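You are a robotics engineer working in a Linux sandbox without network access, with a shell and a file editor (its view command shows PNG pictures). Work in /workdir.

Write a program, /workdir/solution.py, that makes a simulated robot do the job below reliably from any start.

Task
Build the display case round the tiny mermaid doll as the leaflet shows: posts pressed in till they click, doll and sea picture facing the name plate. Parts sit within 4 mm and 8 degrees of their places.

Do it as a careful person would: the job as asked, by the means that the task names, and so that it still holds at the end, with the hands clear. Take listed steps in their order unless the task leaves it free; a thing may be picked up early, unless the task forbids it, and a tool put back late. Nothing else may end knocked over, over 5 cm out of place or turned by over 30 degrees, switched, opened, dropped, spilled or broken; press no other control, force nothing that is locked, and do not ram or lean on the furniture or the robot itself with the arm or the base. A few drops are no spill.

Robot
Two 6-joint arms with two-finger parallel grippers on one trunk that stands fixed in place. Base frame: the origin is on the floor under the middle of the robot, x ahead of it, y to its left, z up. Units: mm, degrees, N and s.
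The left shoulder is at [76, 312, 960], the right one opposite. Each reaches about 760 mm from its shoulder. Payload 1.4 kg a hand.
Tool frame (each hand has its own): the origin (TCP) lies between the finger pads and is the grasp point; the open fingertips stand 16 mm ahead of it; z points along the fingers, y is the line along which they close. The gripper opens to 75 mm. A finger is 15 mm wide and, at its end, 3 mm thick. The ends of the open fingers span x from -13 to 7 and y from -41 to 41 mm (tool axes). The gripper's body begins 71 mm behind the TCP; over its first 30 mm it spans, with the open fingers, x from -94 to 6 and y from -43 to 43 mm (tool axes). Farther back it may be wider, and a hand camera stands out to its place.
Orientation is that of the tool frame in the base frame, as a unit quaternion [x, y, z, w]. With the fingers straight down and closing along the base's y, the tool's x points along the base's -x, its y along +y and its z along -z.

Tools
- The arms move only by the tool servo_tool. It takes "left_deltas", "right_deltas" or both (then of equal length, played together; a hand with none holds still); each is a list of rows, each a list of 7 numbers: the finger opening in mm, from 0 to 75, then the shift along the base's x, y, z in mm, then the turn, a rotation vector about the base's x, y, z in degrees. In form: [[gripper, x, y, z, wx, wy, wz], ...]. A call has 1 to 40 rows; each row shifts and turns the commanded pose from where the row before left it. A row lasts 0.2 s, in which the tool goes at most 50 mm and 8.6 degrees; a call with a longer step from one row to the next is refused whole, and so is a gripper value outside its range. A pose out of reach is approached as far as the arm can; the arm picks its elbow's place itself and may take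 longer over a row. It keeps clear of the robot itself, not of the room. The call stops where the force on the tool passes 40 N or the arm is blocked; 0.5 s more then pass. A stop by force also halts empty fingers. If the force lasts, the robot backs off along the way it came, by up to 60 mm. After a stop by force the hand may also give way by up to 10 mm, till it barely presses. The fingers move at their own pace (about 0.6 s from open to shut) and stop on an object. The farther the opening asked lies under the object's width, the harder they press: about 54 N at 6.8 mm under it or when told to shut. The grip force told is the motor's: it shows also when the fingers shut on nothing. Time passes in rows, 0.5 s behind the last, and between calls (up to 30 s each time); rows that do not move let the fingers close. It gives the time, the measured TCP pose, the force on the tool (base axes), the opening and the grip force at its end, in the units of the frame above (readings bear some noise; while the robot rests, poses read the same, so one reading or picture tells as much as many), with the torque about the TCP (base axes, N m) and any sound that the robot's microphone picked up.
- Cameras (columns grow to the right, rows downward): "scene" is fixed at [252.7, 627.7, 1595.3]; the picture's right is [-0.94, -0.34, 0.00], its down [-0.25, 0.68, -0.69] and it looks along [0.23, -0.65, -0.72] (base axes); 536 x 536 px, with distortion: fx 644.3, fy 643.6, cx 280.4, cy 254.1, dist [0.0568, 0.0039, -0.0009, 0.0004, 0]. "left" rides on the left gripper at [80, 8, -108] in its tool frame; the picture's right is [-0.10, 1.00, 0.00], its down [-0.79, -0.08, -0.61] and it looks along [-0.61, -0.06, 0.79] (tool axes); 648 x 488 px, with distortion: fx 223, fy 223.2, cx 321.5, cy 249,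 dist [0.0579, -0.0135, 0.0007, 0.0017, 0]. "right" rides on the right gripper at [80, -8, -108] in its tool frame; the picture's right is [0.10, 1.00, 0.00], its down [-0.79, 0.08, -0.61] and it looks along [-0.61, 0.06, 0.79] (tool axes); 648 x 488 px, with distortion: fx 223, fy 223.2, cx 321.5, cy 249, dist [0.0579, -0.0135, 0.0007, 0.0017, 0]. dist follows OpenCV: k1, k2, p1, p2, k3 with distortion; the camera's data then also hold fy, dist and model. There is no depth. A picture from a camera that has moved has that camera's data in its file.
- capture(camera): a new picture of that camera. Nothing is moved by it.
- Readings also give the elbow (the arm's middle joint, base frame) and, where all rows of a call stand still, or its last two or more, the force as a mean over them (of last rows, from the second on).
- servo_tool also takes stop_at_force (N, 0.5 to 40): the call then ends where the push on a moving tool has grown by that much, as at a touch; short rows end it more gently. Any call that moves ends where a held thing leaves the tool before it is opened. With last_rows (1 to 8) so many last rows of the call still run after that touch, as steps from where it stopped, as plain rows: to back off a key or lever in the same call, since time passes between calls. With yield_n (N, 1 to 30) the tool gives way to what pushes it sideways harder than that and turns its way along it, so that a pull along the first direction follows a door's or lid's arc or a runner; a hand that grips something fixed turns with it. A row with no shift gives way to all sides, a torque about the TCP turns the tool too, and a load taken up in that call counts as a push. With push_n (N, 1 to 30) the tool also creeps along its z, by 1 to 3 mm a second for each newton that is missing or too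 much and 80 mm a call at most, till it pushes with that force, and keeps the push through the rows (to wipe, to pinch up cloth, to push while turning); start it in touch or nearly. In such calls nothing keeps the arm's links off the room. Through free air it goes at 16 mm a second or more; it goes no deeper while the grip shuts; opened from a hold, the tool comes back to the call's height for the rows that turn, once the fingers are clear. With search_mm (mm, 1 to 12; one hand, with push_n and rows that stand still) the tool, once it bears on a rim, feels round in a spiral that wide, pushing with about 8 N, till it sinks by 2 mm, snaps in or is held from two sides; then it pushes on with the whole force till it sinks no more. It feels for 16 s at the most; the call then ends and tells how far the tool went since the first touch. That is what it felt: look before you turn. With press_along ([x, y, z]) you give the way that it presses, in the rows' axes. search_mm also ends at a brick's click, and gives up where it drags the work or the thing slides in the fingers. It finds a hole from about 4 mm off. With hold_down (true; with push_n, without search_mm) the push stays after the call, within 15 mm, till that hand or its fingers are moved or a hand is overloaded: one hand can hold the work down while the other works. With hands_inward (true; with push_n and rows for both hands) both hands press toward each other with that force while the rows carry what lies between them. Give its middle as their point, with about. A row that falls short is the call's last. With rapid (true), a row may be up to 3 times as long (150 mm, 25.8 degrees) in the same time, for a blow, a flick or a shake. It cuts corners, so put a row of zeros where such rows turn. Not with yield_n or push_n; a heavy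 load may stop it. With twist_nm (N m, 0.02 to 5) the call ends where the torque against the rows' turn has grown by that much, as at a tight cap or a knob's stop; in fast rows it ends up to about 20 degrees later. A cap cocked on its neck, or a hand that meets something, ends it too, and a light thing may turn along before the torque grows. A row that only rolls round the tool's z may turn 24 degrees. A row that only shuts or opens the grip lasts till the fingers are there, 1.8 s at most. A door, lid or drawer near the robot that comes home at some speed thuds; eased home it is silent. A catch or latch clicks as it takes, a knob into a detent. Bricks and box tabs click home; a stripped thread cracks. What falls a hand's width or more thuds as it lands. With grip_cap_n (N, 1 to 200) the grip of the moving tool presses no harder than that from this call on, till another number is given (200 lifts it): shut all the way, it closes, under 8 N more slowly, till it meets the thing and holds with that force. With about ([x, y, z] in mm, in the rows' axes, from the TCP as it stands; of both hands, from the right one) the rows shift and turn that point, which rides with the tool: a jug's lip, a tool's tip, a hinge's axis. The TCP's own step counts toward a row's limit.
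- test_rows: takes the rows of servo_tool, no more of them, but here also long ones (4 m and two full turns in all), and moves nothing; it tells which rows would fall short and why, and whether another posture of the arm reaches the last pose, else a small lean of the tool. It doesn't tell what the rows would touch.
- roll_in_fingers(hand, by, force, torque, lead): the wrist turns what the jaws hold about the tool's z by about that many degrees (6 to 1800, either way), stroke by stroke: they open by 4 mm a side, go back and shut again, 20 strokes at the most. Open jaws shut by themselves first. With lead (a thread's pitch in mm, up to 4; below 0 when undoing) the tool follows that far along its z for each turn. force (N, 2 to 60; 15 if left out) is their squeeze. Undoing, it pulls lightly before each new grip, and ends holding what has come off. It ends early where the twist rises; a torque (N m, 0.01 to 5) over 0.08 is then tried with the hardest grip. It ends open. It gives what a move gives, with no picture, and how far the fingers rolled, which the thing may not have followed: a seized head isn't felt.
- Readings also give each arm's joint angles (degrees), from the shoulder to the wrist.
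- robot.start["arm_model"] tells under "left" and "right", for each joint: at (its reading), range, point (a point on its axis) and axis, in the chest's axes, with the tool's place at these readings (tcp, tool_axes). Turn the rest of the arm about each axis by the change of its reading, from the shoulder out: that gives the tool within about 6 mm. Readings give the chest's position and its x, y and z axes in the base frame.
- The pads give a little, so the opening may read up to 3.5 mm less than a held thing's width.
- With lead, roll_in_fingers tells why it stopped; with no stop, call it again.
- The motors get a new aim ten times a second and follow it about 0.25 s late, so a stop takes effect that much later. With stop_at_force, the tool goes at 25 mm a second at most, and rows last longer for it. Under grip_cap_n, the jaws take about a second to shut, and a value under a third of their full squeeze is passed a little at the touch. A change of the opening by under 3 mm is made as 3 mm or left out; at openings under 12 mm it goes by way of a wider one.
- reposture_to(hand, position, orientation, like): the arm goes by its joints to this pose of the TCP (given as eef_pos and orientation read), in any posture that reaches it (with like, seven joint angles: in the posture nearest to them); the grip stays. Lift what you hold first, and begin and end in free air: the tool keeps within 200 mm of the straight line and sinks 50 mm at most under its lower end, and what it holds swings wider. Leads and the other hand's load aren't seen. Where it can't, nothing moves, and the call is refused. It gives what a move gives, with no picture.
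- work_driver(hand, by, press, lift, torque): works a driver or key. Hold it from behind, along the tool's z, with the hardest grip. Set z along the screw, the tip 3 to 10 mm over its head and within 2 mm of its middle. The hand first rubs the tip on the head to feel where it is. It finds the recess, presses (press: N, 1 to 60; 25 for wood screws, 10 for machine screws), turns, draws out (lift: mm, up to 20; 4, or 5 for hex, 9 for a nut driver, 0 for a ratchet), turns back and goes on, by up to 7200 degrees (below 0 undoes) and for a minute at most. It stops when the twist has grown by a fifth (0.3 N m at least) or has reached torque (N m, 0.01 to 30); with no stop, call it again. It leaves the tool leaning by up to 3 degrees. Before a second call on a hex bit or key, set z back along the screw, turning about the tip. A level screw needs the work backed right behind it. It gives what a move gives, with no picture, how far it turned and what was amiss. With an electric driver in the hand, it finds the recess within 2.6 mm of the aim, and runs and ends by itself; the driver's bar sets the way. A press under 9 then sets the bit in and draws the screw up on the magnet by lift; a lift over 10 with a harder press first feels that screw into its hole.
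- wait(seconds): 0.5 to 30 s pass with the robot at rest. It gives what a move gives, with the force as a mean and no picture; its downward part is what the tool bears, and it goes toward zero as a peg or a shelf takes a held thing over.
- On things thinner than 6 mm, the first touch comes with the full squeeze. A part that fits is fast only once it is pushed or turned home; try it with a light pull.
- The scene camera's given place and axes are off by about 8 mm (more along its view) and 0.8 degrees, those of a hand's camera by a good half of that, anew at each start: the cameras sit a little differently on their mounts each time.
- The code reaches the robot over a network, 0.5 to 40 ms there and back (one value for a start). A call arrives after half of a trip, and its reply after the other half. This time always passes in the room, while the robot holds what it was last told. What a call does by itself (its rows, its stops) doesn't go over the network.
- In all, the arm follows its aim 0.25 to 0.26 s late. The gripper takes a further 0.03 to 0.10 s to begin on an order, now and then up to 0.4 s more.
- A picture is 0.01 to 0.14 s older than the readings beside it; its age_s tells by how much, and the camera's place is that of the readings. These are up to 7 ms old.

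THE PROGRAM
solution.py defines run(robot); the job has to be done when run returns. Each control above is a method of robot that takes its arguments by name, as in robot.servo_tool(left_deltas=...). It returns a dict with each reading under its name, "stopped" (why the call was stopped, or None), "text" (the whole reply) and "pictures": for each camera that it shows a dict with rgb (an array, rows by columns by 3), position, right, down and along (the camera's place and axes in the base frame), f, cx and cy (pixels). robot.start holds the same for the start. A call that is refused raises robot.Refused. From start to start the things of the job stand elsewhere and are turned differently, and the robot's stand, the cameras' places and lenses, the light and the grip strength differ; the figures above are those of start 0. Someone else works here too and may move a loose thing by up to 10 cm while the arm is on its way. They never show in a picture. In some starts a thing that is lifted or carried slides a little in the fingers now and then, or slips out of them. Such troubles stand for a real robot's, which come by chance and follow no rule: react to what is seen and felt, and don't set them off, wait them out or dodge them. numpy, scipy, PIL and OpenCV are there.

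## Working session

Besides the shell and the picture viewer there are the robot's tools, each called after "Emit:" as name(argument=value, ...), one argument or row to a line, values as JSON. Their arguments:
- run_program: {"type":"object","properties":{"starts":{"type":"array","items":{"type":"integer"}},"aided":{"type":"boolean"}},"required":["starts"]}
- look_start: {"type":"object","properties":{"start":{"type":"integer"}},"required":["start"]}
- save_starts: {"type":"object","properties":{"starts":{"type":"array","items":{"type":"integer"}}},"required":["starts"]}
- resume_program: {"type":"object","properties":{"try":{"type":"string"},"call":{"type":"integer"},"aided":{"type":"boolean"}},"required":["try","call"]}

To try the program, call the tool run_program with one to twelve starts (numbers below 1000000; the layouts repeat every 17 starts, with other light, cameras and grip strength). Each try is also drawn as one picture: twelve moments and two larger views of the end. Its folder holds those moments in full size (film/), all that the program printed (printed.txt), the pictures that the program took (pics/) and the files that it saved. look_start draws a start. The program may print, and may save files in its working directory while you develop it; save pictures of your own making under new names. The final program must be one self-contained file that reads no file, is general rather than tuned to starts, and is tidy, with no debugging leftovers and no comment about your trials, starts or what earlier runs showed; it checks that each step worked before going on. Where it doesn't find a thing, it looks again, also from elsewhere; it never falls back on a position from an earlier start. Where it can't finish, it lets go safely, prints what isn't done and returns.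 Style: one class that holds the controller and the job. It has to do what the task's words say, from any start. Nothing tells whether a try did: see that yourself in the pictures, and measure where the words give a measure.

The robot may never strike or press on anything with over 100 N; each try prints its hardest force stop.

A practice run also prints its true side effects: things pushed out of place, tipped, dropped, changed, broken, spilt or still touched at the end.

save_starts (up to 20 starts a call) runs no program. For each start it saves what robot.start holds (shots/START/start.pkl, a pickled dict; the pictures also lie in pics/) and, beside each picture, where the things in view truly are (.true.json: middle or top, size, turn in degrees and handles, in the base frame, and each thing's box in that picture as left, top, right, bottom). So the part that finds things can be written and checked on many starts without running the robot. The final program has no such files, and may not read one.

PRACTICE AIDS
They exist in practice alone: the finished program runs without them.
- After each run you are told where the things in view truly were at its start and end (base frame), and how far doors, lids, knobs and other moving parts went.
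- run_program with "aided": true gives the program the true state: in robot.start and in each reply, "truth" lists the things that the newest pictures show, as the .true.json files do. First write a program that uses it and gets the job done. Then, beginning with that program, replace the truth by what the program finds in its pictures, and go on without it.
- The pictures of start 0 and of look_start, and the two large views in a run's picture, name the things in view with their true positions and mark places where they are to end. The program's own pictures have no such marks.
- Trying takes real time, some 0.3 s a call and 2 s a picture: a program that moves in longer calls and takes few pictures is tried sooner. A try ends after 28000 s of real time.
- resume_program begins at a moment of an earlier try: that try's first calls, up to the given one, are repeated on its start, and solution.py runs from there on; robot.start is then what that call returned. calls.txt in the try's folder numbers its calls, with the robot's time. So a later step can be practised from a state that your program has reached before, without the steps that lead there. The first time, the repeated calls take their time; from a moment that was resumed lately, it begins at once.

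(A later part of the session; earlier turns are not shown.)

```bash
cd /workdir && sed -n 190,400p src/a_head.py
```

```text
    pose = shift(60, -300 * side, 960) @ hinge(2, side * angles[0]) @ shift(20)
    places = [pose[..., :3, 3]]
    for angle, link in zip(angles[1:4], ((0, 0, UPPER_ARM), FOREARM, (0, 0, WRIST))):
        pose = pose @ hinge(1, angle) @ shift(*link)
        places.append(pose[..., :3, 3])
    return pose @ hinge(0, side * (angles[4] - 90)) @ hinge(2, side * angles[5]) @ shift(*HAND), np.array(places)


def solve(side, pose):
    """Joint angles for a tool pose (or many); beyond reach the elbow's angle goes on falling below its limit."""
    x, y, z = np.moveaxis((pose @ np.r_[-HAND, 1])[..., :3] - [60, -300 * side, 960], -1, 0)
    azimuth = np.degrees(np.arctan2(y, x))
    local = hinge(2, -azimuth) @ pose
    pitch = np.arctan2(local[..., 0, 2], local[..., 2, 2])
    pitch = pitch + 2 * np.pi * (pitch < -np.pi / 2)
    yaw = np.degrees(np.arcsin(np.clip(-local[..., 1, 2], -1, 1)))
    roll = heading(hinge(0, -yaw) @ hinge(1, -np.degrees(pitch)) @ local)
    out, rise = np.hypot(x, y) - 20 - WRIST * np.sin(pitch), z - WRIST * np.cos(pitch)
    forearm = norm(FOREARM)
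    cosine = (out ** 2 + rise ** 2 - UPPER_ARM ** 2 - forearm ** 2) / (2 * UPPER_ARM * forearm)
    bend = np.arccos(np.clip(cosine, -1, 1)) - np.sqrt(2 * np.maximum(cosine - 1, 0))
    shoulder = np.arctan2(out, rise) - np.arctan2(forearm * np.sin(bend), UPPER_ARM + forearm * np.cos(bend))
    elbow = bend + np.arctan2(-FOREARM[0], FOREARM[2])
    return np.stack([side * azimuth, *np.degrees([shoulder, elbow, pitch - shoulder - elbow]), side * yaw + 90, side * roll], -1)


def joint_room(joints):
    """Degrees to the nearest joint limit; the stretched elbow counts as nearer than it is."""
    return np.minimum((joints - JOINT_LOW) * [1, 1, 0.5, 1, 1, 1], JOINT_HIGH - joints).min(-1)


def between(start, end, pace):
    """Postures on a straight line in joint space, about so many mm apart, the start left out."""
    count = int(norm((end - start) * LEVER) / pace) + 1
    return np.linspace(start, end, count + 1)[1:]


def bending(side, joints):
    """How the links' weight loads the joints (N m), in one column for each kind of joint."""
    pose, (shoulder, elbow, pitch, wrist) = chain(side, joints)
    level = spin(z=side * joints[0])[:3, 1]
    masses = [(0.9, (shoulder + elbow) / 2), (1.0, (elbow + pitch) / 2), (0.4, (pitch + wrist) / 2),
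              (1.0, wrist + pose[:3, :3] @ [10, 0, 60])]
    axes = [level, level, level, side * np.cross(level, wrist - pitch) / WRIST]
    loads = np.zeros((6, 3))
    for j, (place, axis, kind) in enumerate(zip((shoulder, elbow, pitch, wrist), axes, (0, 0, 1, 2))):
        moment = sum(mass * (middle - place) for mass, middle in masses[j:])
        loads[j + 1, kind] = -9.81e-3 * np.cross(moment, UP) @ axis
    return loads


def jacobian(side, joints, spot=np.eye(4)):
    """Shift and turn of a frame on the tool for a degree of each joint."""
    pose = chain(side, joints)[0] @ spot
    return np.array([gap(pose, moved @ spot) for moved in chain(side, joints + 0.01 * np.eye(6))[0]]).T / 0.01


def yielding(ways, force):
    """How far the soft joints give under a force (a vector) at the frame which the Jacobian is for."""
    return np.degrees(force @ ways[:3]) / 1000 / STIFFNESS


# ---------------------------------------------------------------- shapes

def edge(start, end, face_a, face_b, spacing=4.0, dark=(0, 0, 0)):
    """Points on an edge. Each row: place, direction, the normals of its two faces, the way to its darker side."""
    start, end = np.asarray(start, float), np.asarray(end, float)
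    length = norm(end - start)
    along = (end - start) / length
    inset = min(1.5, length / 4)
    places = start + np.linspace(inset, length - inset, max(2, int(length / spacing)))[:, None] * along
    return np.c_[places, np.tile(np.r_[along, face_a, face_b, dark], (len(places), 1))]


def sides(half_x, half_y):
    """For each side of a rectangle: its normal, its direction and its two ends."""
    half = np.array([half_x, half_y, 0])
    for out, along in (((1, 0, 0), (0, 1, 0)), ((0, 1, 0), (-1, 0, 0)), ((-1, 0, 0), (0, -1, 0)), ((0, -1, 0), (1, 0, 0))):
        out, along = np.array(out, float), np.array(along, float)
        yield out, along, (out - along) * half, (out + along) * half


def box_edges(half_x, half_y, low, high, top=True, bottom=True, spacing=4.0):
    edges = []
    for out, along, a, b in sides(half_x, half_y):
        edges.append(edge(b + low * UP, b + high * UP, out, along, spacing))
        if top:
            edges.append(edge(a + high * UP, b + high * UP, out, UP, spacing))
        if bottom:
            edges.append(edge(a + low * UP, b + low * UP, out, out, spacing))
    return edges


def ring(radius, height, upright=False):
    """A round edge that shows from above or, if it is the foot of an upright wall, from outside."""
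    angle = np.arange(28) * 2 * np.pi / 28
    out = np.c_[np.cos(angle), np.sin(angle), 0 * angle]
    face = out if upright else 0 * out + UP
    return np.c_[radius * out + height * UP, np.cross(UP, out), face, face, 0 * out]


def box_balls(low, high):
    """Balls (place and radius) that about fill a box."""
    radius = (high - low).min() / 2
    counts = np.ceil((high - low - 2 * radius) / max(1.5 * radius, 9)).astype(int) + 1
    places = grid(*[np.linspace(a + radius, b - radius, count) for a, b, count in zip(low, high, counts)])
    return np.c_[places, np.full(len(places), radius)]


def shape(edges, *boxes, clear=False, lumps=None):
    """Edges to track, and boxes (half x, half y, low, high) that take up room and, unless clear, hide things."""
    boxes = [(np.array([-x, -y, low], float), np.array([x, y, high], float)) for x, y, low, high in boxes]
    return Record(edges=np.vstack(edges), clear=clear, lumps=lumps, boxes=boxes,
                  balls=np.vstack([box_balls(*box) for box in boxes] or [[]]))


def hand_balls(opening):
    """Balls in the tool frame that about fill fingers, body, wrist and camera."""
    balls = [(x, y, -92, 22) for x in (-72, -44, -16) for y in (-24, 0, 24)]
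    balls += [(x, y, -77, 6) for x in (-88, 0) for y in range(-36, 37, 12)]
    balls += [(-44, 0, z, 42) for z in (-120, -166)] + [(x, 0, -124, 11) for x in (15, 30, 45, 60)] + [(82, 0, -119, 24)]
    for z in (14.5, 9, 2, -6, -15, -26, -39, -55):
        radius = np.interp(z, (-70, -45, -12, 16), (14, 10.6, 3.8, 1.5))
        back = np.interp(z, (-70, -32, 16), (-88, -48, -8))
        for x in np.linspace(7 - radius, back + radius, int((7 - back) / max(2 * radius, 5)) + 1):
            balls += [(x, way * (opening / 2 + radius), z, radius) for way in (-1, 1)]
    balls += [(6, way * (opening / 2 + 1), z, 1) for z in range(-70, -10, 9) for way in (-1, 1)]
    return np.array(balls)


def box_distance(points, low, high):
    outside = np.maximum(low - points, points - high)
    return norm(np.maximum(outside, 0)) + np.minimum(outside.max(-1), 0)


def plinth_shape():
    edges = box_edges(67.9, 67.9, 0, PLINTH_TOP) + [ring(17.75, PLINTH_TOP)]
    for _, _, _, corner in sides(HOLE_PITCH, HOLE_PITCH):
        middle = corner + PLINTH_TOP * UP
        edges += [edge(middle + a, middle + b, UP, UP, 2.5, -out) for out, _, a, b in sides(5.3, 5.3)]
    return shape(edges, (68, 68, 0, PLINTH_TOP))


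def post_shape():
    edges = box_edges(9, 9, TENON, POST_LENGTH - 4, top=False, bottom=False, spacing=5)
    for out, along, a, b in sides(9, 9):
        for way in (along, -along):
            lip = 9 * out + 1.95 * way
            edges.append(edge(lip + TENON * UP, lip + (POST_LENGTH - 6) * UP, out, out, 6, -way))
            edges.append(edge(lip + TENON * UP, 9 * (out + way) + TENON * UP, out, out, 2))
    for out, along, a, b in sides(4.8, 4.8):
        edges += [edge(b + UP, b + TENON * UP, out, along, 2.5), edge(a + 0.2 * UP, b + 0.2 * UP, out, out, 2)]
    return shape(edges, (4.8, 4.8, 0.2, TENON), (9, 9, TENON, POST_LENGTH))


def pane_shape(clear):
    """A clear pane shows only as an outline that is tinted on its inner side."""
    edges = box_edges(PANE_WIDTH / 2 - 0.1, 1.5, 0, PANE_HEIGHT - 0.1, bottom=not clear, spacing=2.5 if clear else 4)
    if clear:
        edges = np.vstack(edges + [edge(a, b, out, -UP, 2.5) for out, _, a, b in sides(PANE_WIDTH / 2 - 0.1, 1.5)])
        edges[:, 12:15] = -edges[:, 6:9] - edges[:, 9:12]
    return shape(edges, (PANE_WIDTH / 2, 1.5, 0, PANE_HEIGHT), clear=clear)


def doll_shape():
    """A round foot and ellipsoids (lumps), of which those off the middle come in pairs."""
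    rows = [(colour, np.multiply(row, (1, 1, 1, 1, 1, 1, 1, 1, 1) if way > 0 else (-1, 1, 1, 1, 1, 1, 1, -1, -1)))
            for colour, *row in DOLL for way in ((1, -1) if row[0] else (1,))]
    lumps = Record(colours=np.array([colour for colour, _ in rows]), middles=np.array([row[:3] for _, row in rows]),
                   axes=np.array([spin(*row[6:])[:3, :3] * row[3:6] for _, row in rows]))
    return shape([ring(17, 12.5), ring(17, 1.9, upright=True)], (15.5, 15.5, 0, 14), (15, 12, 14, 72), (11, 12, 72, 97), lumps=lumps)


def lump_depths(lumps, eye, points):
    """Where the ray to each point enters each lump, as a share of the way to the point (infinite if it misses)."""
    back = np.linalg.inv(lumps.axes)
    start, rays = np.einsum("kij,kj->ki", back, eye - lumps.middles), np.einsum("kij,nj->nki", back, points - eye)
    a, b, c = (rays ** 2).sum(2), (rays * start).sum(2), (start ** 2).sum(1) - 1
    return np.where(b * b > a * c * (1 + 1e-6), (-b - np.sqrt(np.abs(b * b - a * c))) / a, np.inf)


def outline(lumps, eye, edges):
    """The edges that the lumps don't hide from the eye, and the lumps' own outlines against other colours."""
    rows = [edges[lump_depths(lumps, eye, edges[:, :3]).min(1) > 1]]
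    for colour, middle, axes in zip(lumps.colours, lumps.middles, lumps.axes):
        toward = np.linalg.solve(axes, eye - middle)
        angle = np.linspace(0, 2 * np.pi, int(np.sort(norm(axes.T))[1:].sum()) + 4, endpoint=False)[:, None]
        _, first, second = np.linalg.svd(toward[None])[2]
        round_ = np.cos(angle) * first + np.sin(angle) * second
        places = middle + (toward / (toward @ toward) + np.sqrt(1 - 1 / (toward @ toward)) * round_) @ axes.T
        along = np.cross(toward, round_) @ axes.T
        depths = lump_depths(lumps, eye, places)
        seen = (depths.min(1) > 1) & np.isinf(depths[:, lumps.colours == colour]).all(1)
        rows.append(np.c_[places, along / norm(along)[:, None], np.zeros((len(places), 9))][seen])
    return np.vstack(rows)


def finger_shape(opening):
    edges = []
    for way in (-1, 1):
        line = (FINGER + [0, opening / 2, 0]) * [1, way, 1]
        edges += [edge(a, b, (0.6, 0, -0.8), (0.6, 0, -0.8), 3) for a, b in zip(line, line[1:])]
    return shape(edges)


SHAPES = {
    "plinth": plinth_shape(),
    "block": shape(box_edges(35.8, 44.9, 0, 17.5), (36, 45, 0, 18)),
    "rack": shape(box_edges(53.1, 84.1, 0, 19.8), (53, 84, 0, 20)),
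    "lid": shape(box_edges(65.85, 65.85, 0.5, 13.9), (66, 66, 0, 14), (11, 11, 14, 39)),
    "doll": doll_shape(),
```

```bash
cd /workdir && cat src/c_move.py src/d_plan.py
```

```text
    # ------------------------------------------------------------ moving

    def take_reading(self, arm, reading):
        """Takes in the reply to a move of an arm. What was known of the play in the joints that moved is lost."""
        self.reading = reading
        self.clicked |= bool(re.search("heard.*(snap|click)", reading["text"]))
        for each in self.arms:
            before = each.joints
            self.read_arm(each)
            each.trail = np.clip(each.trail + before - each.joints, -BACKLASH, BACKLASH)
            kept = np.exp(-np.abs(each.joints - before) / 0.3 - 0.1 * (each is arm))
            slot = each.slot[PLAY]
            each.errors[PLAY] *= kept
            self.cov[slot] *= kept[:, None]
            self.cov[:, slot] *= kept
            self.cov[slot, slot] += (1 - kept ** 2) * PLAY_SPREAD ** 2

    def command(self, arm, aims):
        """Moves one arm's commanded pose through the aims, a row for each. Gives why it ended early, or None."""
        poses = [arm.aim] + aims
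        rows = [[float(arm.opening), *map(float, gap(a, b))] for a, b in zip(poses, aims)]
        self.take_reading(arm, self.robot.servo_tool(**{arm.name + "_deltas": rows}))
        stopped = self.reading["stopped"]
        short = re.search(r"\(row (\d+):.*short by ([\d.]+) mm and ([\d.]+) degrees", self.reading["text"])
        arm.aim = arm.told if stopped else aims[-1]
        if short and not stopped:
            back = gap(poses[int(short[1])], poses[int(short[1]) - 1])
            share = (float(short[2]) + float(short[3])) / (norm(back[:3]) + norm(back[3:]) + 1e-6)
            arm.aim = stepped(poses[int(short[1])], back * min(share, 1))
        arm.adrift |= bool(stopped or short)
        return stopped or short and short[0]

    def anchor(self, arm):
        """A call that ends early leaves the commanded pose known only roughly; in free air, this sets it anew."""
        if arm.adrift:
            with suppress(self.robot.Refused):
                self.take_reading(arm, self.robot.reposture_to(
                    hand=arm.name, position=arm.aim[:3, 3].tolist(), like=list(self.reading[arm.name + "_joint angles"]),
                    orientation=Rotation.from_matrix(arm.aim[:3, :3]).as_quat().tolist()))
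                arm.adrift = bool(self.reading["stopped"])

    def play(self, arm, readings, rest=1):
        """Leads the motors' aim through joint readings and then rests for some rows. Gives why it ended early, or None."""
        aims = [arm.aim]
        for joints in readings:
            last = aims[-1]
            step = gap(last, chain(arm.side, np.clip(joints, JOINT_LOW + 1, JOINT_HIGH - 1))[0])
            count = int(max(norm(step[:3]) / 48, norm(step[3:]) / 8.4)) + 1
            aims += [stepped(last, step * k / count) for k in range(1, count + 1)]
        aims = aims[1:] + aims[-1:] * rest
        return next(filter(None, (self.command(arm, aims[k:k + 40]) for k in range(0, len(aims), 40))), None)

    def reach(self, arm, pose):
        """The true joint angles that put the tool at a pose."""
        return solve(arm.side, shift(z=-arm.errors[RISE]) @ pose)

    def readings_at(self, arm, posture):
        return posture - arm.trail - arm.errors[OFFSET] - bending(arm.side, posture) @ arm.errors[SAG]

    def droop(self, arm, joints):
        """How far the joints hang from the motors' aim, by their own weight and that of what the hand holds."""
        if not arm.held:
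            return DROOP
        return DROOP + yielding(jacobian(arm.side, joints, arm.held.pose), -HANDLING[arm.held.kind].weight * UP)

    def lead(self, arm):
        """How far the motors aim ahead of the joints."""
        return solve(arm.side, arm.aim) - arm.joints + self.droop(arm, arm.joints)

    def follow(self, arm, postures, rest=2):
        """Goes through postures, aiming ahead of each by the friction of the joints that move."""
        lead, aims, last = np.clip(self.lead(arm), -FRICTION, FRICTION), [], arm.joints
        for posture in postures:
            joints = self.readings_at(arm, posture)
            share = np.clip(np.abs(joints - last) / 0.3, 0, 1)
            lead = lead + share * (0.9 * FRICTION * np.sign(joints - last) - lead)
            aims.append(joints + lead - self.droop(arm, joints))
            last = joints
        return self.play(arm, aims, rest)

    def line(self, arm, start, end, pace):
        """Postures along a straight line of poses, so many mm apart at most, the start left out."""
        step = gap(start, end)
        count = int(max(norm(step[:3]), 4 * norm(step[3:])) / pace) + 1
        return np.array([self.reach(arm, stepped(start, step * k / count)) for k in range(1, count + 1)])

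    def glide(self, arm, pose, pace=15.0):
        return self.follow(arm, self.line(arm, self.where(arm), pose, pace))

    def settle(self, arm, pose, point=(0, 0, 0), within=(1, 1, 1), tries=8):
        """Nudges the joints through their friction till a point of the tool frame is where the pose has it.

        Gives how far it is off in the end, as a multiple of what is allowed.
        """
        within = np.r_[within, 0.8, 0.8, 0.8]
        spot = shift(*point)
        for _ in range(tries):
            miss = gap(self.where(arm) @ spot, pose @ spot) / within
            if np.abs(miss).max() < 1:
                break
            ways = jacobian(arm.side, arm.joints, spot) / within[:, None]
            step = np.linalg.solve(ways.T @ ways + 0.6 * np.eye(6), ways.T @ miss)
            lead, way = self.lead(arm), np.sign(step) * (np.abs(step) > 0.06)
            lead = np.where(way == 0, lead, way * np.maximum(way * lead, 0.65 * FRICTION))
            step += way * BACKLASH + np.abs(way) * arm.trail
            self.play(arm, [arm.joints + 0.85 * step + lead - self.droop(arm, arm.joints)])
        return np.abs(gap(self.where(arm) @ spot, pose @ spot) / within).max()

    def press(self, arm, pose, force, way=-UP, rows=2):
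        """Pushes at a pose with a force along a way. Each motor aims ahead by its share of the load, so the soft wrist keeps its line."""
        posture = self.reach(arm, pose)
        ways = jacobian(arm.side, posture)
        moving = np.clip(np.linalg.solve(ways, np.r_[way, 0, 0, 0]) / 0.05, -1, 1)
        lead = yielding(ways, force * way) + 0.6 * FRICTION * moving * (force > 0)
        return self.play(arm, np.linspace(solve(arm.side, arm.aim), self.readings_at(arm, posture) + lead - DROOP, rows + 1)[1:])

    def set_fingers(self, arm, opening):
        arm.opening = opening
        self.play(arm, [])

    # ------------------------------------------------------------ keeping clear

    def body(self, arm, postures, opening, load=None):
        """Middles and radii of balls that fill an arm in each posture, with a load (its shape and pose in the tool)."""
        poses, places = chain(arm.side, np.array(postures))
        balls = hand_balls(opening)
        if load:
            balls = np.r_[balls, np.c_[carry(load[1], load[0].balls[:, :3]), load[0].balls[:, 3]]]
        links = np.concatenate([np.linspace(a, b, 5) for a, b in zip(places[:2], places[1:])]).transpose(1, 0, 2)
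        return (np.concatenate([links, carry_by_each(poses, balls[:, :3])], 1) + arm.errors[RISE] * UP,
                np.r_[[46] * links.shape[1], balls[:, 3]])

    def load(self, arm):
        return arm.held and (arm.held.shape, arm.held.pose)

    def surroundings(self, arm, skip=(), with_arm=True):
        """What an arm has to keep clear of: the things that stand about but those to skip, the leaflet and the robot."""
        things = [thing for thing in self.known() if not self.root(thing).is_arm]
        boxes = [(inv(self.where(thing)), *box) for thing in things if thing.name not in skip for box in thing.shape.boxes]
        boxes += [(np.eye(4), *box) for box in TRUNK]
        spots = np.array([self.where(thing)[:3, 3] for thing in things]).reshape(-1, 3)
        if self.plinth.front_known:
            back = inv(self.where(self.plinth))
            foot = max(carry(back, spots)[:, 1].max(initial=0) + 100, 290)
            boxes.append((back, np.array([-500, foot, 0]), np.array([500, foot + 300, 280])))
        other = self.other(arm)
        return Record(boxes=boxes, spots=spots[:, :2], floor=TABLE + 140 * any(thing.missing for thing in self.kit.values()),
                      arms=[self.body(other, [self.posture(other)], other.width, self.load(other))] * with_arm)

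    def clearance(self, arm, postures, around, opening=None, load=None):
        """For each posture, the least distance to the surroundings. Away from the kit, unknown things may stand."""
        middles, radii = self.body(arm, postures, max(arm.width, arm.opening) if opening is None else opening, load)
        away = np.min(norm(middles[:, 9:, None, :2] - around.spots), -1, initial=1000)
        least = (middles[:, 9:, 2] - radii[9:] - np.maximum(TABLE + np.clip(away - 150, 0, 110), around.floor)).min(1)
        for back, low, high in around.boxes:
            least = np.minimum(least, (box_distance(carry(back, middles[:, 7:]), low, high) - radii[7:]).min(1))
        for others, other_radii in around.arms:
            others, other_radii = others[:, other_radii > 3].reshape(-1, 3), np.tile(other_radii[other_radii > 3], len(others))
            apart = cdist(middles.reshape(-1, 3), others) - other_radii
            least = np.minimum(least, (apart.min(1).reshape(len(middles), -1) - radii).min(1) - 60)
        return least

    def route(self, arm, end):
        """Postures that lead clear of everything to the given one, or None. Two random trees grow till they meet."""
        around, load, start = self.surroundings(arm), self.load(arm), self.posture(arm)
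        ends = np.array([start, end])
        at_ends = self.clearance(arm, ends, around, load=load)

        def upright(postures):
            return (chain(arm.side, postures)[0] @ load[1])[:, 2, 2].min() if load else 1

        def free(a, b, margin):
            postures = between(a, b, 14)
            need = np.minimum(margin, (at_ends - 2 + 0.1 * norm((postures[:, None] - ends) * LEVER)).min(1))
            return upright(postures) > min(0.85, upright(ends) - 0.1) and (self.clearance(arm, postures, around, load=load) > need).all()

        low = np.maximum(ends.min(0) - 35, JOINT_LOW + [6, 6, 12, 6, 6, 6] + arm.errors[OFFSET])
        high = np.minimum(ends.max(0) + 35, JOINT_HIGH - 6 + arm.errors[OFFSET])
        trees, corners = ([[start]], [[end]]), None
        for turn in range(1500):
            margin = 22 - turn / 120
            own, others = trees[turn % 2], trees[1 - turn % 2]
            nearest = lambda tree, posture: min(tree, key=lambda branch: norm((branch[-1] - posture) * LEVER))
            branch = own[0]
            if turn:
                wish = self.random.uniform(low, high)
                branch = nearest(own, wish)
                step = between(branch[-1], wish, self.random.uniform(50, 200))[0]
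                if not free(branch[-1], step, margin):
                    continue
                branch = branch + [step]
                own.append(branch)
            rest = nearest(others, branch[-1])
            if free(branch[-1], rest[-1], margin):
                corners = (branch + rest[::-1])[::1 - 2 * (turn % 2)]
                break
        if corners is None:
            return None
        path = np.vstack([start] + [between(a, b, 7) for a, b in zip(corners, corners[1:])])
        for _ in range(40 * (len(corners) > 2)):
            i, j = sorted(self.random.integers(-4, len(path) + 4, 2).clip(0, len(path) - 1))
            if j > i + 3 and free(path[i], path[j], margin):
                path = np.vstack([path[:i + 1], between(path[i], path[j], 7), path[j + 1:]])
        time = np.cumsum(1 / np.clip(self.clearance(arm, path, around, load=load) / 7, 2, 6))
        return path[np.searchsorted(time, np.linspace(0, time[-1], int(time[-1]) + 2)[1:] - 1e-9)]

    def travel(self, arm, pose):
        """Takes the tool to a pose by a clear way, slowly where it is tight. Tells whether it got there."""
        other = self.other(arm)
        for mover, goal in ((arm, pose), (other, other.aside), (arm, pose)):
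            if mover is arm or not mover.held:
                path = self.route(mover, self.reach(mover, goal))
                if path is not None and not self.follow(mover, path) and mover is arm:
                    self.anchor(arm)
                    return True
                if arm.held and not self.holds(arm):
                    break
        return False

    def room(self, arm, poses):
        """Degrees left to the joints' limits, at the worst of the poses (each may be an array of alternatives)."""
        return joint_room(self.reach(arm, np.array(poses)) - arm.errors[OFFSET]).min(0)

    def viewpoint(self, arm, points, poses, avoid, facing=None, own=None, rises=(20, 35, 50, 65), afresh=False):
        """How good the best look at points in the room is, and the tool's pose for it (None if there is none).

        It keeps clear of the bodies to avoid; facing is a level direction along which the look is best.
        """
        middle, options = points.mean(0), []
        for bearing, rise, distance, aside in grid(np.arange(0, 360, 15), rises, (190, 240, 300, 400), (-25, 0, 25)):
            pose = hand_pose((0, 0, 0), bearing + aside, 72 - rise)
            sight = carry(spin(z=bearing) @ spin(y=rise), (1, 0, 0))
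            pose[:3, 3] = middle - distance * sight - (pose @ arm.mount)[:3, 3]
            worth = (1 if facing is None else 0.15 + abs(sight @ facing)) / (distance + abs(aside))
            options.append((worth * (self.random.uniform(0.6, 1) if afresh else 1), pose))
        if not afresh:
            sight = middle - self.camera(arm)[:3, 3]
            worth = (1 if facing is None else 0.15 + abs(sight @ facing) / norm(sight)) / max(norm(sight), 190)
            options.append((1.3 * worth, self.where(arm)))
        around, best = self.surroundings(arm, with_arm=False), (0, None)
        around.arms = avoid
        for worth, pose in sorted(options, key=lambda option: -option[0]):
            if worth < best[0]:
                break
            if self.room(arm, [pose]) > 8 and self.clearance(arm, [self.reach(arm, pose)], around, 75)[0] > 22:
                seen = np.mean([self.unhidden(arm.view, pose @ self.lens(arm), points, poses, own, clear) for clear in (True, False)])
                best = max(best, (worth * (0.02 + 0.98 * seen ** 2), pose), key=lambda option: option[0])
        return best

    def choose(self, things, base, place, sliding=False):
        """The best way to take one of the things to a place in the base's axes: thing, arm, grip and goal; or None."""
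        options = []
        for thing, arm in product(things, self.arms):
            how, start = HANDLING["rack" if sliding else thing.kind], self.where(thing)
            rises = how.depths + 24
            at_start = self.room(arm, [start @ how.grips, raised(start @ how.grips, rises)])
            for goal in (place @ spin(z=turn) for turn in how.turns):
                ends = self.where(base) @ goal @ how.grips
                at_goal = self.room(arm, [ends, raised(ends, np.maximum(rises, how.entry + 10))])
                options += [Record(thing=thing, arm=arm, grip=how.grips[k], rise=rises[k], base=base, goal=goal, how=how, entry=how.entry,
                                   rooms=(at_start[k], at_goal[k]), worth=how.likings[k] - 40 / at_start[k] - 60 / at_goal[k] - 3 * thing.misses)
                            for k in np.flatnonzero(np.minimum(at_start, at_goal) > 1.5)]
        best, arounds = None, {}
        for plan in sorted(options, key=lambda plan: -plan.worth):
            if best and plan.worth < best.worth:
                break
            arm, thing = plan.arm, plan.thing
            ends = np.array([self.where(thing), self.goal(plan)]) @ plan.grip
            if thing.name not in arounds:
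                skipped = [thing.parent] + self.contents(thing.parent) if sliding else [thing]
                arounds[thing.name] = self.surroundings(arm, [t.name for t in skipped], with_arm=False), self.surroundings(arm, with_arm=False)
            around, all_round = arounds[thing.name]
            postures = self.reach(arm, np.concatenate([raised(ends, z) for z in (0, 15, plan.rise / 2, plan.rise)]))
            plan.clear = self.clearance(arm, postures[:2], around, plan.how.widths[0]).min()
            if plan.clear > 2:
                plan.clear = min(plan.clear, self.clearance(arm, postures, around, plan.how.opening).min())
            if sliding and plan.clear > 2:
                plan.clear = min(plan.clear, self.clearance(arm, postures[::2], all_round, plan.how.opening).min() + 4,
                                 self.clearance(arm, self.line(arm, *ends, 15), around, plan.how.opening).min())
            plan.worth -= 60 / np.clip(plan.clear, 1, 15) - 4
            if plan.clear > 2 and (not best or plan.worth > best.worth):
                best = plan
        return best
```

```bash
cd /workdir && cat src/e_find.py
```

```text
    # ------------------------------------------------------------ finding things

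    def search(self, album, thing, near=None, radius=0.0):
        """The likeliest pose of a thing on the table, anywhere or near a pose, and its best colour score in any one picture."""
        family = [(part, part.pose) for part in self.contents(thing)] + [(thing, np.eye(4))]
        groups = [probes(group.colour, carry(pose, group.points), group.normals @ pose[:3, :3].T)
                  for member, pose in family for group in PROBES[member.kind]]
        edges = np.vstack([edges_in(pose, member.shape.edges[::2 if member is thing else 5]) for member, pose in family])
        views = [(pic, inv(self.camera(self.taker(pic)))) for pic in album]
        for pic, view in views:
            pic.claimed[:] = 0
            for other in self.known():
                for low, high in other.shape.boxes * (other.kind in ("plinth", "lid", "post") and self.root(other) is not thing):
                    blot(pic.claimed, pic, carry(view @ self.where(other), grid(*zip(low - 2, high + 2))))

        def colours(poses):
            return np.array([colour_score(pic, view @ poses, groups) for pic, view in views])

        def outlines(poses):
            return (colours(poses) ** 2 * [edge_score(pic, view @ poses, edges) for pic, view in views]).sum(0)

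        about = shift(*groups[0].points[0])
        if near is None:
            spots = grid(np.arange(120, 820, 4), span(760, 4), (TABLE + about[2, 3],))
        else:
            spots = grid(span(radius + norm(about[:2, 3]), 3), span(radius + norm(about[:2, 3]), 3), (about[2, 3],)) + near[:3, 3]
        chance = sum(in_view(pic, carry(view, spots)) * likeness(pic, groups[0].colour, carry(view, spots)) for pic, view in views)
        chance = (chance / (chance.max() + 1e-9)) ** 4 + 1e-9
        count = int(np.clip(200 * chance.sum(), 2000, 15000))
        poses = hinge(2, self.random.uniform(0, 360, count))
        poses[:, :3, 3] = spots[self.random.choice(len(spots), count, p=chance / chance.sum())]
        poses = hunt(lambda poses: (colours(poses) ** 2).sum(0), poses @ inv(about), about, (5, 5, 0, 0, 0, 12), self.random, (1, 0.6, 0.4))
        if not thing.shape.lumps:
            poses = hunt(outlines, poses, about, (3, 3, 0, 0, 0, 5), self.random)
        turns = {"plinth": (0, 90, 180, 270), "lid": (0, 90, 180, 270)}.get(thing.kind, (0,))
        if thing.kind == "plinth" and self.contents(thing):
            turns = (0,)
        best = min((poses[0] @ spin(z=turn) for turn in turns), key=lambda pose: abs(heading(inv(thing.pose) @ pose)))
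        return best, colours(best[None]).max()

    def stand(self, thing, pose, spread=1.0):
        """Notes that a thing stands on the table, about at a pose."""
        self.put(thing, None, pose, np.multiply((4, 4, 0, 0, 0, 12 if thing.shape.lumps else 3), spread), like=self.plinth)

    def belief(self):
        return self.cov.copy(), [(arm, arm.errors) for arm in self.arms], [(t, t.pose, t.missing, t.tally.copy()) for t in self.kit.values()]

    def return_to(self, belief):
        self.cov = belief[0]
        for arm, errors in belief[1]:
            arm.errors = errors
        for thing, *known in belief[2]:
            thing.pose, thing.missing, thing.tally = known

    def refit(self, thing, poses, doubt, pics):
        """Tries other poses of a thing, each within a doubt, and takes one that fits the pictures clearly better."""
        poses, merits = [thing.pose] + poses, []
        for thing.pose in poses:
            shares = [self.fit(pic, [target], self.cov + doubt).share
                      for pic in pics for target in self.targets(pic, [thing]) if len(target.edges) > 50]
            merits.append(np.mean(shares or 0) + 0.08 * (not merits))
        thing.pose = poses[0]
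        if np.argmax(merits):
            self.put(thing, thing.parent, poses[np.argmax(merits)], np.zeros(6), like=thing)
            self.cov = self.cov + doubt
            for pic in pics:
                self.track(pic, [thing])

    def check_turn(self, thing, pics):
        """The doll's outline fits fairly even when it is turned wrongly, so all its turns are tried."""
        if thing.kind == "doll":
            self.refit(thing, [thing.pose @ spin(z=turn) for turn in range(15, 360, 15)], self.doubt(thing, (2, 2, 0, 0, 0, 6)), pics)

    def try_out(self, thing, pose, pics, least=0.55):
        """Takes a thing to stand at a pose, if at least that share of its edges bears it out in the pictures."""
        before = self.belief()
        self.stand(thing, pose)
        for member in [thing] + self.contents(thing):
            member.tally[:] = 0
        for pic in pics:
            self.track(pic, [thing] + self.contents(thing))
        self.check_turn(thing, pics)
        if self.match(thing) > least:
            return True
        self.return_to(before)
        return False

    def sight_plinth(self, pic):
        """The plinth's pose in the camera's axes, found without trust in the arm's readings; None if it doesn't show well."""
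        plinth, before, camera = self.plinth, self.belief(), self.camera(pic.arm)
        pose, score = self.search([pic], plinth)
        self.stand(plinth, pose)
        line_of_sight = frame(np.linalg.svd(carry(inv(pose), camera[None, :3, 3]))[2].T)
        seen = None
        for shrink in (1, 0.3):
            doubt, targets = self.doubt(plinth, shrink * np.array([20, 3, 3, 4, 4, 4]), line_of_sight), self.targets(pic, [plinth] + self.contents(plinth))
            if score > 0.35 and sum(len(target.edges) for target in targets) > 150:
                fit = max((self.fit(pic, targets, doubt) for _ in range(4)), key=lambda fit: fit.share)
                plinth.pose = plinth.pose @ twist(fit.change[plinth.slot])
                seen = inv(camera) @ plinth.pose if fit.share > 0.76 else None
        if seen is None:
            self.return_to(before)
            return None
        self.find_front(pic, plinth)
        plinth.pose = shift(*pose[:3, 3]) @ spin(z=heading(plinth.pose))
        return seen

    def calibrate_arms(self):
        """Learns how the arms differ from their readings by looking at the plinth from several places. Gives the pictures."""
        plinth, album, sightings = self.plinth, [], []
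        for pic in self.outlooks():
            album.append(pic)
            seen = self.sight_plinth(pic)
            if seen is not None:
                sightings.append((pic, seen))
            fewest = min(sum(pic.arm is arm for pic, _ in sightings) for arm in self.arms)
            if fewest >= 2 and len(sightings) >= 5:
                break
        if not fewest:
            raise RuntimeError("I can't make out the plinth")
        self.put(plinth, None, plinth.pose, (100, 100, 0, 0, 0, 30))
        prior, total = self.cov, np.zeros(len(self.cov))
        noise = np.diag(np.tile(np.square([1.2, 1.2, 1.2, 0.35, 0.35, 0.25]), len(sightings)))
        for _ in range(5):
            ways = np.vstack([adjoint(inv(plinth.pose)) @ (self.ways(plinth) - self.camera_ways(self.taker(pic))) for pic, _ in sightings])
            poses = [inv(plinth.pose) @ self.camera(self.taker(pic)) @ seen for pic, seen in sightings]
            misses = np.concatenate([untwist(pose @ spin(z=wrap(heading(pose), 90) - heading(pose))) for pose in poses])
            gain = prior @ ways.T @ np.linalg.inv(ways @ prior @ ways.T + noise)
            change = gain @ (misses + ways @ total) - total
            self.accept(change, prior - gain @ ways @ prior)
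            total += change
        return album

    def taker(self, pic):
        """The arm as it stood when it took a picture."""
        return Record(**{**vars(pic.arm), "joints": pic.joints, "loads": pic.loads})

    def outlooks(self):
        """Takes the free hands to one outlook after another, once round, and gives their pictures."""
        for _ in OUTLOOKS:
            side, place, azimuth, lean = OUTLOOKS[self.next_outlook % len(OUTLOOKS)]
            arm = self.arms[side > 0]
            self.next_outlook += 1
            if not arm.held and self.travel(arm, hand_pose(place + self.random.uniform(-15, 15, 3), azimuth, lean)):
                yield self.snap(arm)

    def study(self, pic):
        """Learns from a picture, also which way things face."""
        for thing in self.kit.values():
            thing.tally[:] = 0
        self.track(pic)
        for thing in self.known():
            if self.match(thing) > 0.55:
                self.find_front(pic, thing)
        return pic

    def find_front(self, pic, thing):
        """Tells, if the picture shows it, which side of the plinth has the name plate or which of the backdrop the picture."""
        if not thing.front_known:
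            turns, groups = FRONTS[thing.kind]
            scores = colour_score(pic, inv(self.camera(pic.arm)) @ self.where(thing) @ hinge(2, np.array(turns)), groups)
            if scores.max() > 0.6 and np.sort(scores)[-2] < 0.52:
                self.put(thing, thing.parent, thing.pose @ spin(z=turns[scores.argmax()]), np.zeros(6), like=thing)
                thing.front_known = True

    def close_look(self, thing):
        """Takes a free hand to where it sees a thing well. Gives that arm, or None."""
        low, high = np.min([box[0] for box in thing.shape.boxes], 0), np.max([box[1] for box in thing.shape.boxes], 0)
        points = carry(self.where(thing), grid(*zip(low, high + 60 * UP * bool(self.contents(thing)))))
        options = []
        for arm in self.arms:
            if not arm.held:
                poses = {**self.poses(arm.view), **{t.name: shift() for t in [thing] + self.contents(thing)}}
                avoid = self.surroundings(arm).arms
                options.append((*self.viewpoint(arm, points, poses, avoid, rises=(25, 35, 50), afresh=True), arm))
        _, pose, arm = max(options, key=lambda option: option[0], default=(0, None, None))
        return arm if pose is not None and self.travel(arm, pose) else None

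    def find(self, thing, album):
        """Seeks a missing thing in the album's pictures, and makes sure of it from close by."""
        pose, score = self.search(album, thing)
        if score > 0.42:
            self.stand(thing, pose)
            arm = self.close_look(thing)
            thing.missing = True
            if arm:
                album.append(self.study(self.snap(arm)))
                pose, score = self.search(album[-1:] if thing.shape.lumps else album, thing, pose, 35)
                if score > 0.4 and self.try_out(thing, pose, album[-1:]):
                    for member in [thing] + self.contents(thing):
                        self.find_front(album[-1], member)

    def survey(self, album):
        """Looks from one place after another till it knows where all of the kit is and which way it faces."""
        for pic in self.outlooks():
            album = album[-6:] + [self.study(pic)]
            for thing in self.kit.values():
                if thing.missing and len(album) > 2:
                    self.find(thing, album)
            if all(thing.front_known and not thing.missing for thing in self.kit.values()):
                return
        raise RuntimeError("I can't make out the " + ", ".join(t.name for t in self.kit.values() if t.missing or not t.front_known))

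    def look(self, *arms):
        """Looks with the given hands' cameras, or with both. Gives the pictures."""
        for arm in self.arms:
            if arm.held:
                self.loosen(arm.held, (0.4, 0.1, 0.4, 0.15, 0.4, 0.15), inv(arm.held.pose))
        pics = [self.snap(arm) for arm in arms or self.arms]
        for thing in self.kit.values():
            thing.tally[:] = 0
        for pic in sorted(pics, key=lambda pic: not pic.arm.held):
            self.track(pic)
        return pics

    def look_at(self, thing):
        """Looks with both cameras, and seeks a thing where it may have got to: slid or swung in the fingers, or turned."""
        pics, carrier = self.look(), self.root(thing)
        if not carrier.is_arm:
            self.check_turn(thing, pics)
        elif self.holds(carrier) and self.match(thing) < 0.62:
            down = -self.where(carrier)[2, :3] * (1, 0, 1)
            poses = [shift(*slide * down) @ spin(y=swing) @ thing.pose for slide, swing in grid(np.arange(-8, 33, 8), span(30, 10))]
            self.refit(thing, poses, self.mishap(thing), pics)
        return pics

    def find_moved(self, needed, pics):
        """Finds the things that no longer stand where they did. Tells whether the needed one showed in these pictures."""
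        for thing in self.known():
            of_use = thing.kind not in ("rack", "block") or self.contents(thing)
            match = self.match(thing, thing is not needed)
            if thing.parent is None and of_use and match < (0.68 if thing is needed else 0.4):
                pose, score = self.search(pics, thing, thing.pose, 125)
                if not (score > 0.35 and self.try_out(thing, pose, pics, max(match + 0.1, 0.6))):
                    thing.missing = thing is needed and match < 0.5
        if needed.missing:
            self.survey(pics)
            return False
        return True
```

```bash
cd /workdir && cat src/f_job.py
```

```text
    # ------------------------------------------------------------ handling one part

    def holds(self, arm):
        least, most = HANDLING[arm.held.kind].widths
        return least < arm.width < most

    def in_hand(self, plan):
        """Whether the part is between the fingers and showed there in the last look."""
        return self.holds(plan.arm) and self.match(plan.thing) > 0.55

    def jostle(self, thing, by=1.5):
        """Allows for a touch having pushed a thing, or what it stands in, along the table."""
        if thing:
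            self.loosen(self.root(thing), (by, by, 0, 0, 0, by * 0.6))

    def goal(self, plan, height=0.0):
        """The pose of the part so high over its place."""
        return self.where(plan.base) @ plan.goal @ shift(z=height)

    def over(self, plan, height):
        """The pose of the tool that has the held part so high over its place."""
        return self.goal(plan, height) @ inv(plan.thing.pose)

    def astray(self, plan):
        """Shift and turn of the part from its place."""
        return untwist(inv(self.goal(plan)) @ self.where(plan.thing))

    def highest(self, arm, pose, least, most):
        """The greatest height over a pose, within bounds, that the arm reaches with ease."""
        return next((z for z in np.arange(most, least, -10) if self.room(arm, [shift(z=z) @ pose]) > 9), least)

    def post_watcher(self, plan, afresh=False):
        """Takes the other hand out of the way, to where it sees the part go into its place."""
        arm, thing, watcher = plan.arm, plan.thing, self.other(plan.arm)
        start, hover = self.where(thing), self.goal(plan, plan.entry + 4)
        stops = [shift(z=z) @ end @ plan.grip for end in (start, self.goal(plan)) for z in (0, 70, 140)]
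        postures = [self.reach(arm, stop) for stop in stops if self.room(arm, [stop]) > 0] + [self.posture(arm)]
        avoid = [self.body(arm, postures, plan.how.opening, (thing.shape, inv(plan.grip)))]
        poses = {**self.poses(watcher.view), thing.name: hover, "other hand": hover @ plan.grip}
        low, high = thing.shape.boxes[0]
        points = carry(hover, grid(*zip(low[:2], high[:2]), (-1,)))
        facing = hover[:3, 1] if thing.kind in ("pane", "backdrop") else (hover @ plan.grip)[:3, 1]
        watcher.opening = 75
        pose = self.viewpoint(watcher, points, poses, avoid, facing, thing, afresh=afresh)[1]
        if pose is None or norm(gap(pose, self.where(watcher))) > 1:
            self.travel(watcher, watcher.aside if pose is None else pose)

    def draw_up(self, plan):
        """Opens the fingers and raises the hand clear of the part."""
        arm = plan.arm
        self.set_fingers(arm, plan.how.opening)
        self.glide(arm, shift(z=self.highest(arm, self.where(arm), plan.rise, plan.rise + 20)) @ self.where(arm), 10)

    def pick(self, plan):
        """Grips the part where it stands. Tells whether it is between the fingers; if not, the hand is clear of it."""
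        arm, thing = plan.arm, plan.thing
        over = lambda height: shift(z=height) @ self.where(thing) @ plan.grip
        rise = self.highest(arm, over(0), plan.rise, plan.rise + 20)
        above, stand, arm.opening = over(rise), self.root(thing), plan.how.opening
        if not (self.travel(arm, above) and self.find_moved(stand, self.look_at(thing))):
            return False
        if not (close(above, over(rise)) and self.match(stand, 1, arm) > 0.5):
            return False
        self.settle(arm, over(rise), within=(2.5, 2.5, 6), tries=4)
        if not self.glide(arm, over(0), 10):
            self.look(arm)
            if self.match(stand, 1) > 0.4 and self.settle(arm, over(0), within=(1.3, 1.3, 2), tries=5) < 3:
                self.set_fingers(arm, 0)
                self.jostle(thing, 1)
                self.cov = self.cov + self.mishap(thing) / 8
                self.look()
                if plan.how.widths[0] < arm.width < plan.how.widths[1]:
                    return True
        self.draw_up(plan)
        self.jostle(thing, 3)
        thing.misses += 1
        return False

    def lift(self, plan):
        """Draws the gripped part straight up. Tells whether it came along."""
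        arm, thing = plan.arm, plan.thing
        plan.origin = Record(**{**vars(plan), "base": thing.parent, "goal": thing.pose, "entry": 15})
        pose, clear = inv(self.where(arm)) @ self.where(thing), TABLE + CASE_TOP + 25 - self.where(thing)[2, 3]
        if thing.kind not in KIT:  # flat sides lie flat on the pads
            pose = inv(plan.grip @ twist(untwist(inv(pose @ plan.grip)) * (1, 0, 1, 0, 1, 0)))
        square = 0.4 if thing.kind in ("pane", "backdrop") else 0.8
        arm.held = self.put(thing, arm, pose, (1.2, 0.35, 1.2, square, 1.2, square), inv(pose))
        start = self.where(arm)
        top = shift(z=self.highest(arm, start, plan.rise, max(clear, plan.rise + 20))) @ start
        self.follow(arm, np.r_[self.line(arm, start, shift(z=24) @ start, 6), self.line(arm, shift(z=24) @ start, top, 18)])
        self.jostle(plan.origin.base)
        self.look_at(thing)
        return self.holds(arm)

    def hover(self, plan, height, tries=6):
        """Nudges the held part's foot to a height over its place, or over a spot a little aside."""
        self.settle(plan.arm, shift(*plan.offset) @ self.over(plan, height), plan.thing.pose[:3, 3], (0.5, 0.5, 1.5), tries)

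    def align(self, plan):
        """Brings the held part's foot just over its place by sight, and lets it creep in. Tells whether it kept it in sight."""
        for height in (5, 2.5, 2.5, 2.5):
            self.hover(plan, plan.entry + height)
            self.look_at(plan.thing)
            if not self.in_hand(plan):
                return False
            miss = gap(shift(*plan.offset) @ self.goal(plan), self.where(plan.thing))
            if height < 5 and norm(miss[:2]) < 1.2 and norm(miss[3:]) < 1.5:
                break
        if norm(miss[:2]) > 5:
            return False
        self.hover(plan, plan.entry + 1, 4)
        self.hover(plan, plan.entry - 2, 4)
        return self.holds(plan.arm)

    def seat_post(self, plan):
        """Presses the tenon into its hole, ever harder while it sinks, till it clicks."""
        arm, line = plan.arm, shift(*plan.offset) @ self.over(plan, 0)
        self.clicked = False
        for force in (3, 6, 9, 12, 15, 18, 21, 24):
            height = self.astray(plan)[2]
            if self.clicked or (force > 9 and height > TENON - 5) or norm(gap(line, self.where(arm))[:2]) > 6:
                break
            if self.press(arm, shift(z=max(height - 1, 0)) @ line, force):
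                break
        self.press(arm, self.where(arm), 0)
        self.jostle(plan.base, 0.7)
        return self.clicked

    def sink(self, plan):
        """Lowers the held part step by step, by sight, till it is down or stays behind the aim. Tells whether it is down."""
        height, lag, step = plan.entry, 0.0, 14
        while height > 1 and lag < 12 and self.holds(plan.arm):
            aim = max(height - step, -2) - lag
            if self.glide(plan.arm, self.over(plan, aim), 4 if height > plan.entry - 10 else 6):
                return False
            self.jostle(plan.base, 0.7)
            self.look()
            height, step = self.astray(plan)[2], 28
            lag = max(height - aim, 0)
        return height < plan.how.slack[1] and self.holds(plan.arm)

    def place(self, plan, seat, tries):
        """Takes the held part over its place and seats it, in several tries. Tells whether it sits."""
        arm, ready = plan.arm, True
        for attempt in range(tries):
            if not self.holds(arm) or self.room(arm, [self.over(plan, 0), self.over(plan, plan.entry + 6)]) < -1:
                break
            if attempt % 3 == 2 or not ready:
                self.post_watcher(plan, afresh=True)
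            if norm(self.astray(plan)[:2]) > 12:
                self.travel(arm, self.over(plan, self.highest(arm, self.over(plan, 0), plan.entry + 10, plan.entry + 30)))
            pics = self.look_at(plan.thing)
            ready = self.in_hand(plan) and self.find_moved(plan.base or self.plinth, pics)
            if not ready or norm(self.astray(plan)[:2]) > 12:
                continue
            self.anchor(arm)
            plan.offset = self.random.uniform(-1, 1, 2) * np.clip(0.15 * (attempt - 2), 0, 1)
            self.glide(arm, self.over(plan, plan.entry + 6), 7)
            if self.align(plan) and seat(plan):
                return True
            self.glide(arm, shift(z=max(plan.entry + 10 - self.astray(plan)[2], 0)) @ self.where(arm), 6)
        return False

    def release(self, plan):
        """Lets go of the part where it is."""
        arm, thing = plan.arm, plan.thing
        arm.held = None
        self.press(arm, self.where(arm), 0)
        self.put(thing, plan.base, plan.goal, (1, 1, 1.5, 1, 1, 3 if thing.shape.lumps else 1.5))
        self.jostle(plan.base)
        self.draw_up(plan)

    def let_go(self, arm):
        """Lowers what a hand holds, where it is, till it rests on something, and opens the fingers."""
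        pose = self.where(arm.held)
        plan = Record(arm=arm, thing=arm.held, how=HANDLING[arm.held.kind], rise=50, base=None, entry=pose[2, 3] - TABLE,
                      goal=shift(*pose[:2, 3], TABLE) @ spin(z=heading(pose)))
        self.sink(plan)
        self.release(plan)

    def seek(self, plan):
        """Finds a part that has left the hand: in its holder, on the plinth or standing on the table."""
        thing, fallen = plan.thing, plan.thing.pose
        for spot in (plan.origin, plan):
            if spot.base and norm(gap(self.goal(spot), fallen)[:2]) < 20:
                self.put(thing, spot.base, spot.goal, (1, 1, 2, 1.5, 1.5, 3))
                self.close_look(thing)
                self.look_at(thing)
                if self.match(thing) > 0.55:
                    return
        self.stand(thing, fallen)
        thing.missing = True
        if thing.kind not in KIT:
            raise RuntimeError(f"a {thing.kind} has fallen over")
        self.survey([])

    def seen_in_place(self, plan):
        """Whether the part shows in its place, from where the cameras are or else from elsewhere."""
        for attempt in range(3):
            if attempt:
                self.close_look(plan.thing)
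                self.loosen(plan.thing, (1, 1, 1.5, 1, 1, 2))
            self.look_at(plan.thing)
            miss = self.astray(plan)
            if self.match(plan.thing) > 0.6 and (np.abs([norm(miss[:2]), miss[2], norm(miss[3:5]), miss[5]]) < plan.how.slack).all():
                return True
        return False

    def bring(self, plan):
        """Takes a part from where it is to its place, or else back. Tells whether it is in its place."""
        self.post_watcher(plan)
        if not self.pick(plan):
            return False
        if self.lift(plan) and self.place(plan, self.seat_post if plan.thing.kind == "post" else self.sink, 20):
            self.release(plan)
            return self.seen_in_place(plan)
        if self.holds(plan.arm) and self.place(plan.origin, self.sink, 8):
            self.release(plan.origin)
        else:
            self.let_go(plan.arm)
            self.seek(plan)
        return False

    # ------------------------------------------------------------ the rack, where its far end is out of reach

    def slide_rack(self, pose):
        """Slides the rack to a pose by its first pane. Tells whether it got there."""
        rack = self.kit["rack"]
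        handle = self.contents(rack)[0]
        plan = self.choose([handle], None, pose @ handle.pose, sliding=True)
        if not plan:
            return False
        arm = plan.arm
        self.post_watcher(plan)
        if not self.pick(plan):
            return False
        gripped, start, force = raised(self.where(arm), 2), rack.pose, 2.0
        for _ in range(24):
            before, rest = self.where(arm), gap(rack.pose, pose)
            size = max(norm(rest[:3]), 4 * abs(rest[5]))
            if size < 7:
                break
            aim = stepped(rack.pose, rest * min(1, 18 / size)) @ inv(rack.pose) @ before
            step = (gap(before, aim) * LEVEL)[:3]
            if self.press(arm, stepped(gripped, gap(gripped, aim) * LEVEL), force, step / norm(step), 5):
                break
            moved = gap(before, self.where(arm)) * LEVEL
            force = np.clip(force + (step - moved[:3]) @ step / norm(step) / 12, 0, 12)
            self.stand(rack, stepped(before, moved) @ inv(before) @ rack.pose)
            self.look()
        self.press(arm, self.where(arm), 0)
        self.draw_up(plan)
        self.jostle(rack)
        self.cov = self.cov + self.mishap(handle)
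        self.look()
        self.rack_home = inv(rack.pose) @ start @ self.rack_home
        return close(rack.pose, pose)

    def rack_places(self, start, farthest):
        """Poses to which the rack can be drawn from a start toward the table's edge, as it stands or turned a little."""
        rack, plinth = self.kit["rack"], self.where(self.plinth)
        others = np.vstack([carry(self.where(t), t.shape.balls[:, :3]) for t in self.known() if self.root(t) is not rack])
        room = lambda pose: box_distance(carry(inv(pose), others), *rack.shape.boxes[0]).min()
        outermost = lambda pose: np.abs(carry(inv(plinth) @ pose, rack.shape.edges[:, :3])[:, 0]).max()
        yield start
        for distance, turn in grid(np.arange(15, farthest + 1, 15), (0, 1)):
            turn *= np.clip(6 - heading(inv(plinth) @ start), -distance / 4, distance / 4)
            poses = [shift(*-distance * (plinth @ spin(z=bearing))[:3, 1]) @ start @ spin(z=turn) for bearing in (0, 6, -12, 12, -24)]
            yield from [pose for pose in poses if room(pose) > min(room(start) - 1, 16) and carry(inv(plinth), pose[:3, 3])[1] > -55
                        and outermost(pose) < max(outermost(start) + 2, 225)][:1]

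    def arrange_rack(self, things, place):
        """Draws the rack nearer if that brings the things within easy reach, and puts it back before its last pane goes.

        Tells whether it then stands well.
        """
        rack = self.kit["rack"]
        present, options = rack.pose, []
        start, farthest = (present @ self.rack_home, 30) if len(self.contents(rack)) == 1 else (present, 150)
        for pose in list(self.rack_places(start, farthest)):
            rack.pose = pose
            plan = self.choose(things, self.plinth, place)
            if plan:
                options.append((plan.worth - 3 * (pose is not start) - norm(gap(start, pose)) / 25, pose))
                if plan.worth > -8:
                    break
        rack.pose = present
        pose = max(options, key=lambda option: option[0], default=(0, present))[1]
        return close(present, pose) or self.slide_rack(pose)

    # ------------------------------------------------------------ the job

    def do_step(self, name, kind, place):
        """Brings a part of the kind to its place on the plinth. The rack's first pane, its handle, is kept till last."""
        for attempt in range(8):
            things = [thing for thing in self.kit.values() if thing.kind == kind and not thing.built]
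            things = [thing for thing in things if thing.parent is self.plinth] or things[kind == "pane" and len(things) > 1:]
            if things[0].parent is self.kit["rack"] and not self.arrange_rack(things, place) and attempt < 4:
                continue
            plan = self.choose(things, self.plinth, place)
            if not plan:
                raise RuntimeError(f"I find no way to bring the {name} to its place")
            if self.bring(plan):
                self.put(plan.thing, self.plinth, plan.goal, plan.how.play).built = True
                return
        raise RuntimeError(f"the {name} won't go into its place")

    def run(self):
        steps = list(STEPS)
        try:
            for arm in self.arms:
                self.calibrate_camera(self.snap(arm))
            self.survey(self.calibrate_arms())
            while steps:
                self.do_step(*steps[0])
                steps.pop(0)
            print("The display case is built.")
        except (RuntimeError, self.robot.Refused) as trouble:
            print(f"Stopped: {trouble}. Not done: {', '.join(name for name, _, _ in steps)}.")
        for arm in self.arms:
            if arm.held:
                self.let_go(arm)
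        for arm in self.arms:
            arm.opening = 75
            self.travel(arm, arm.aside)
```

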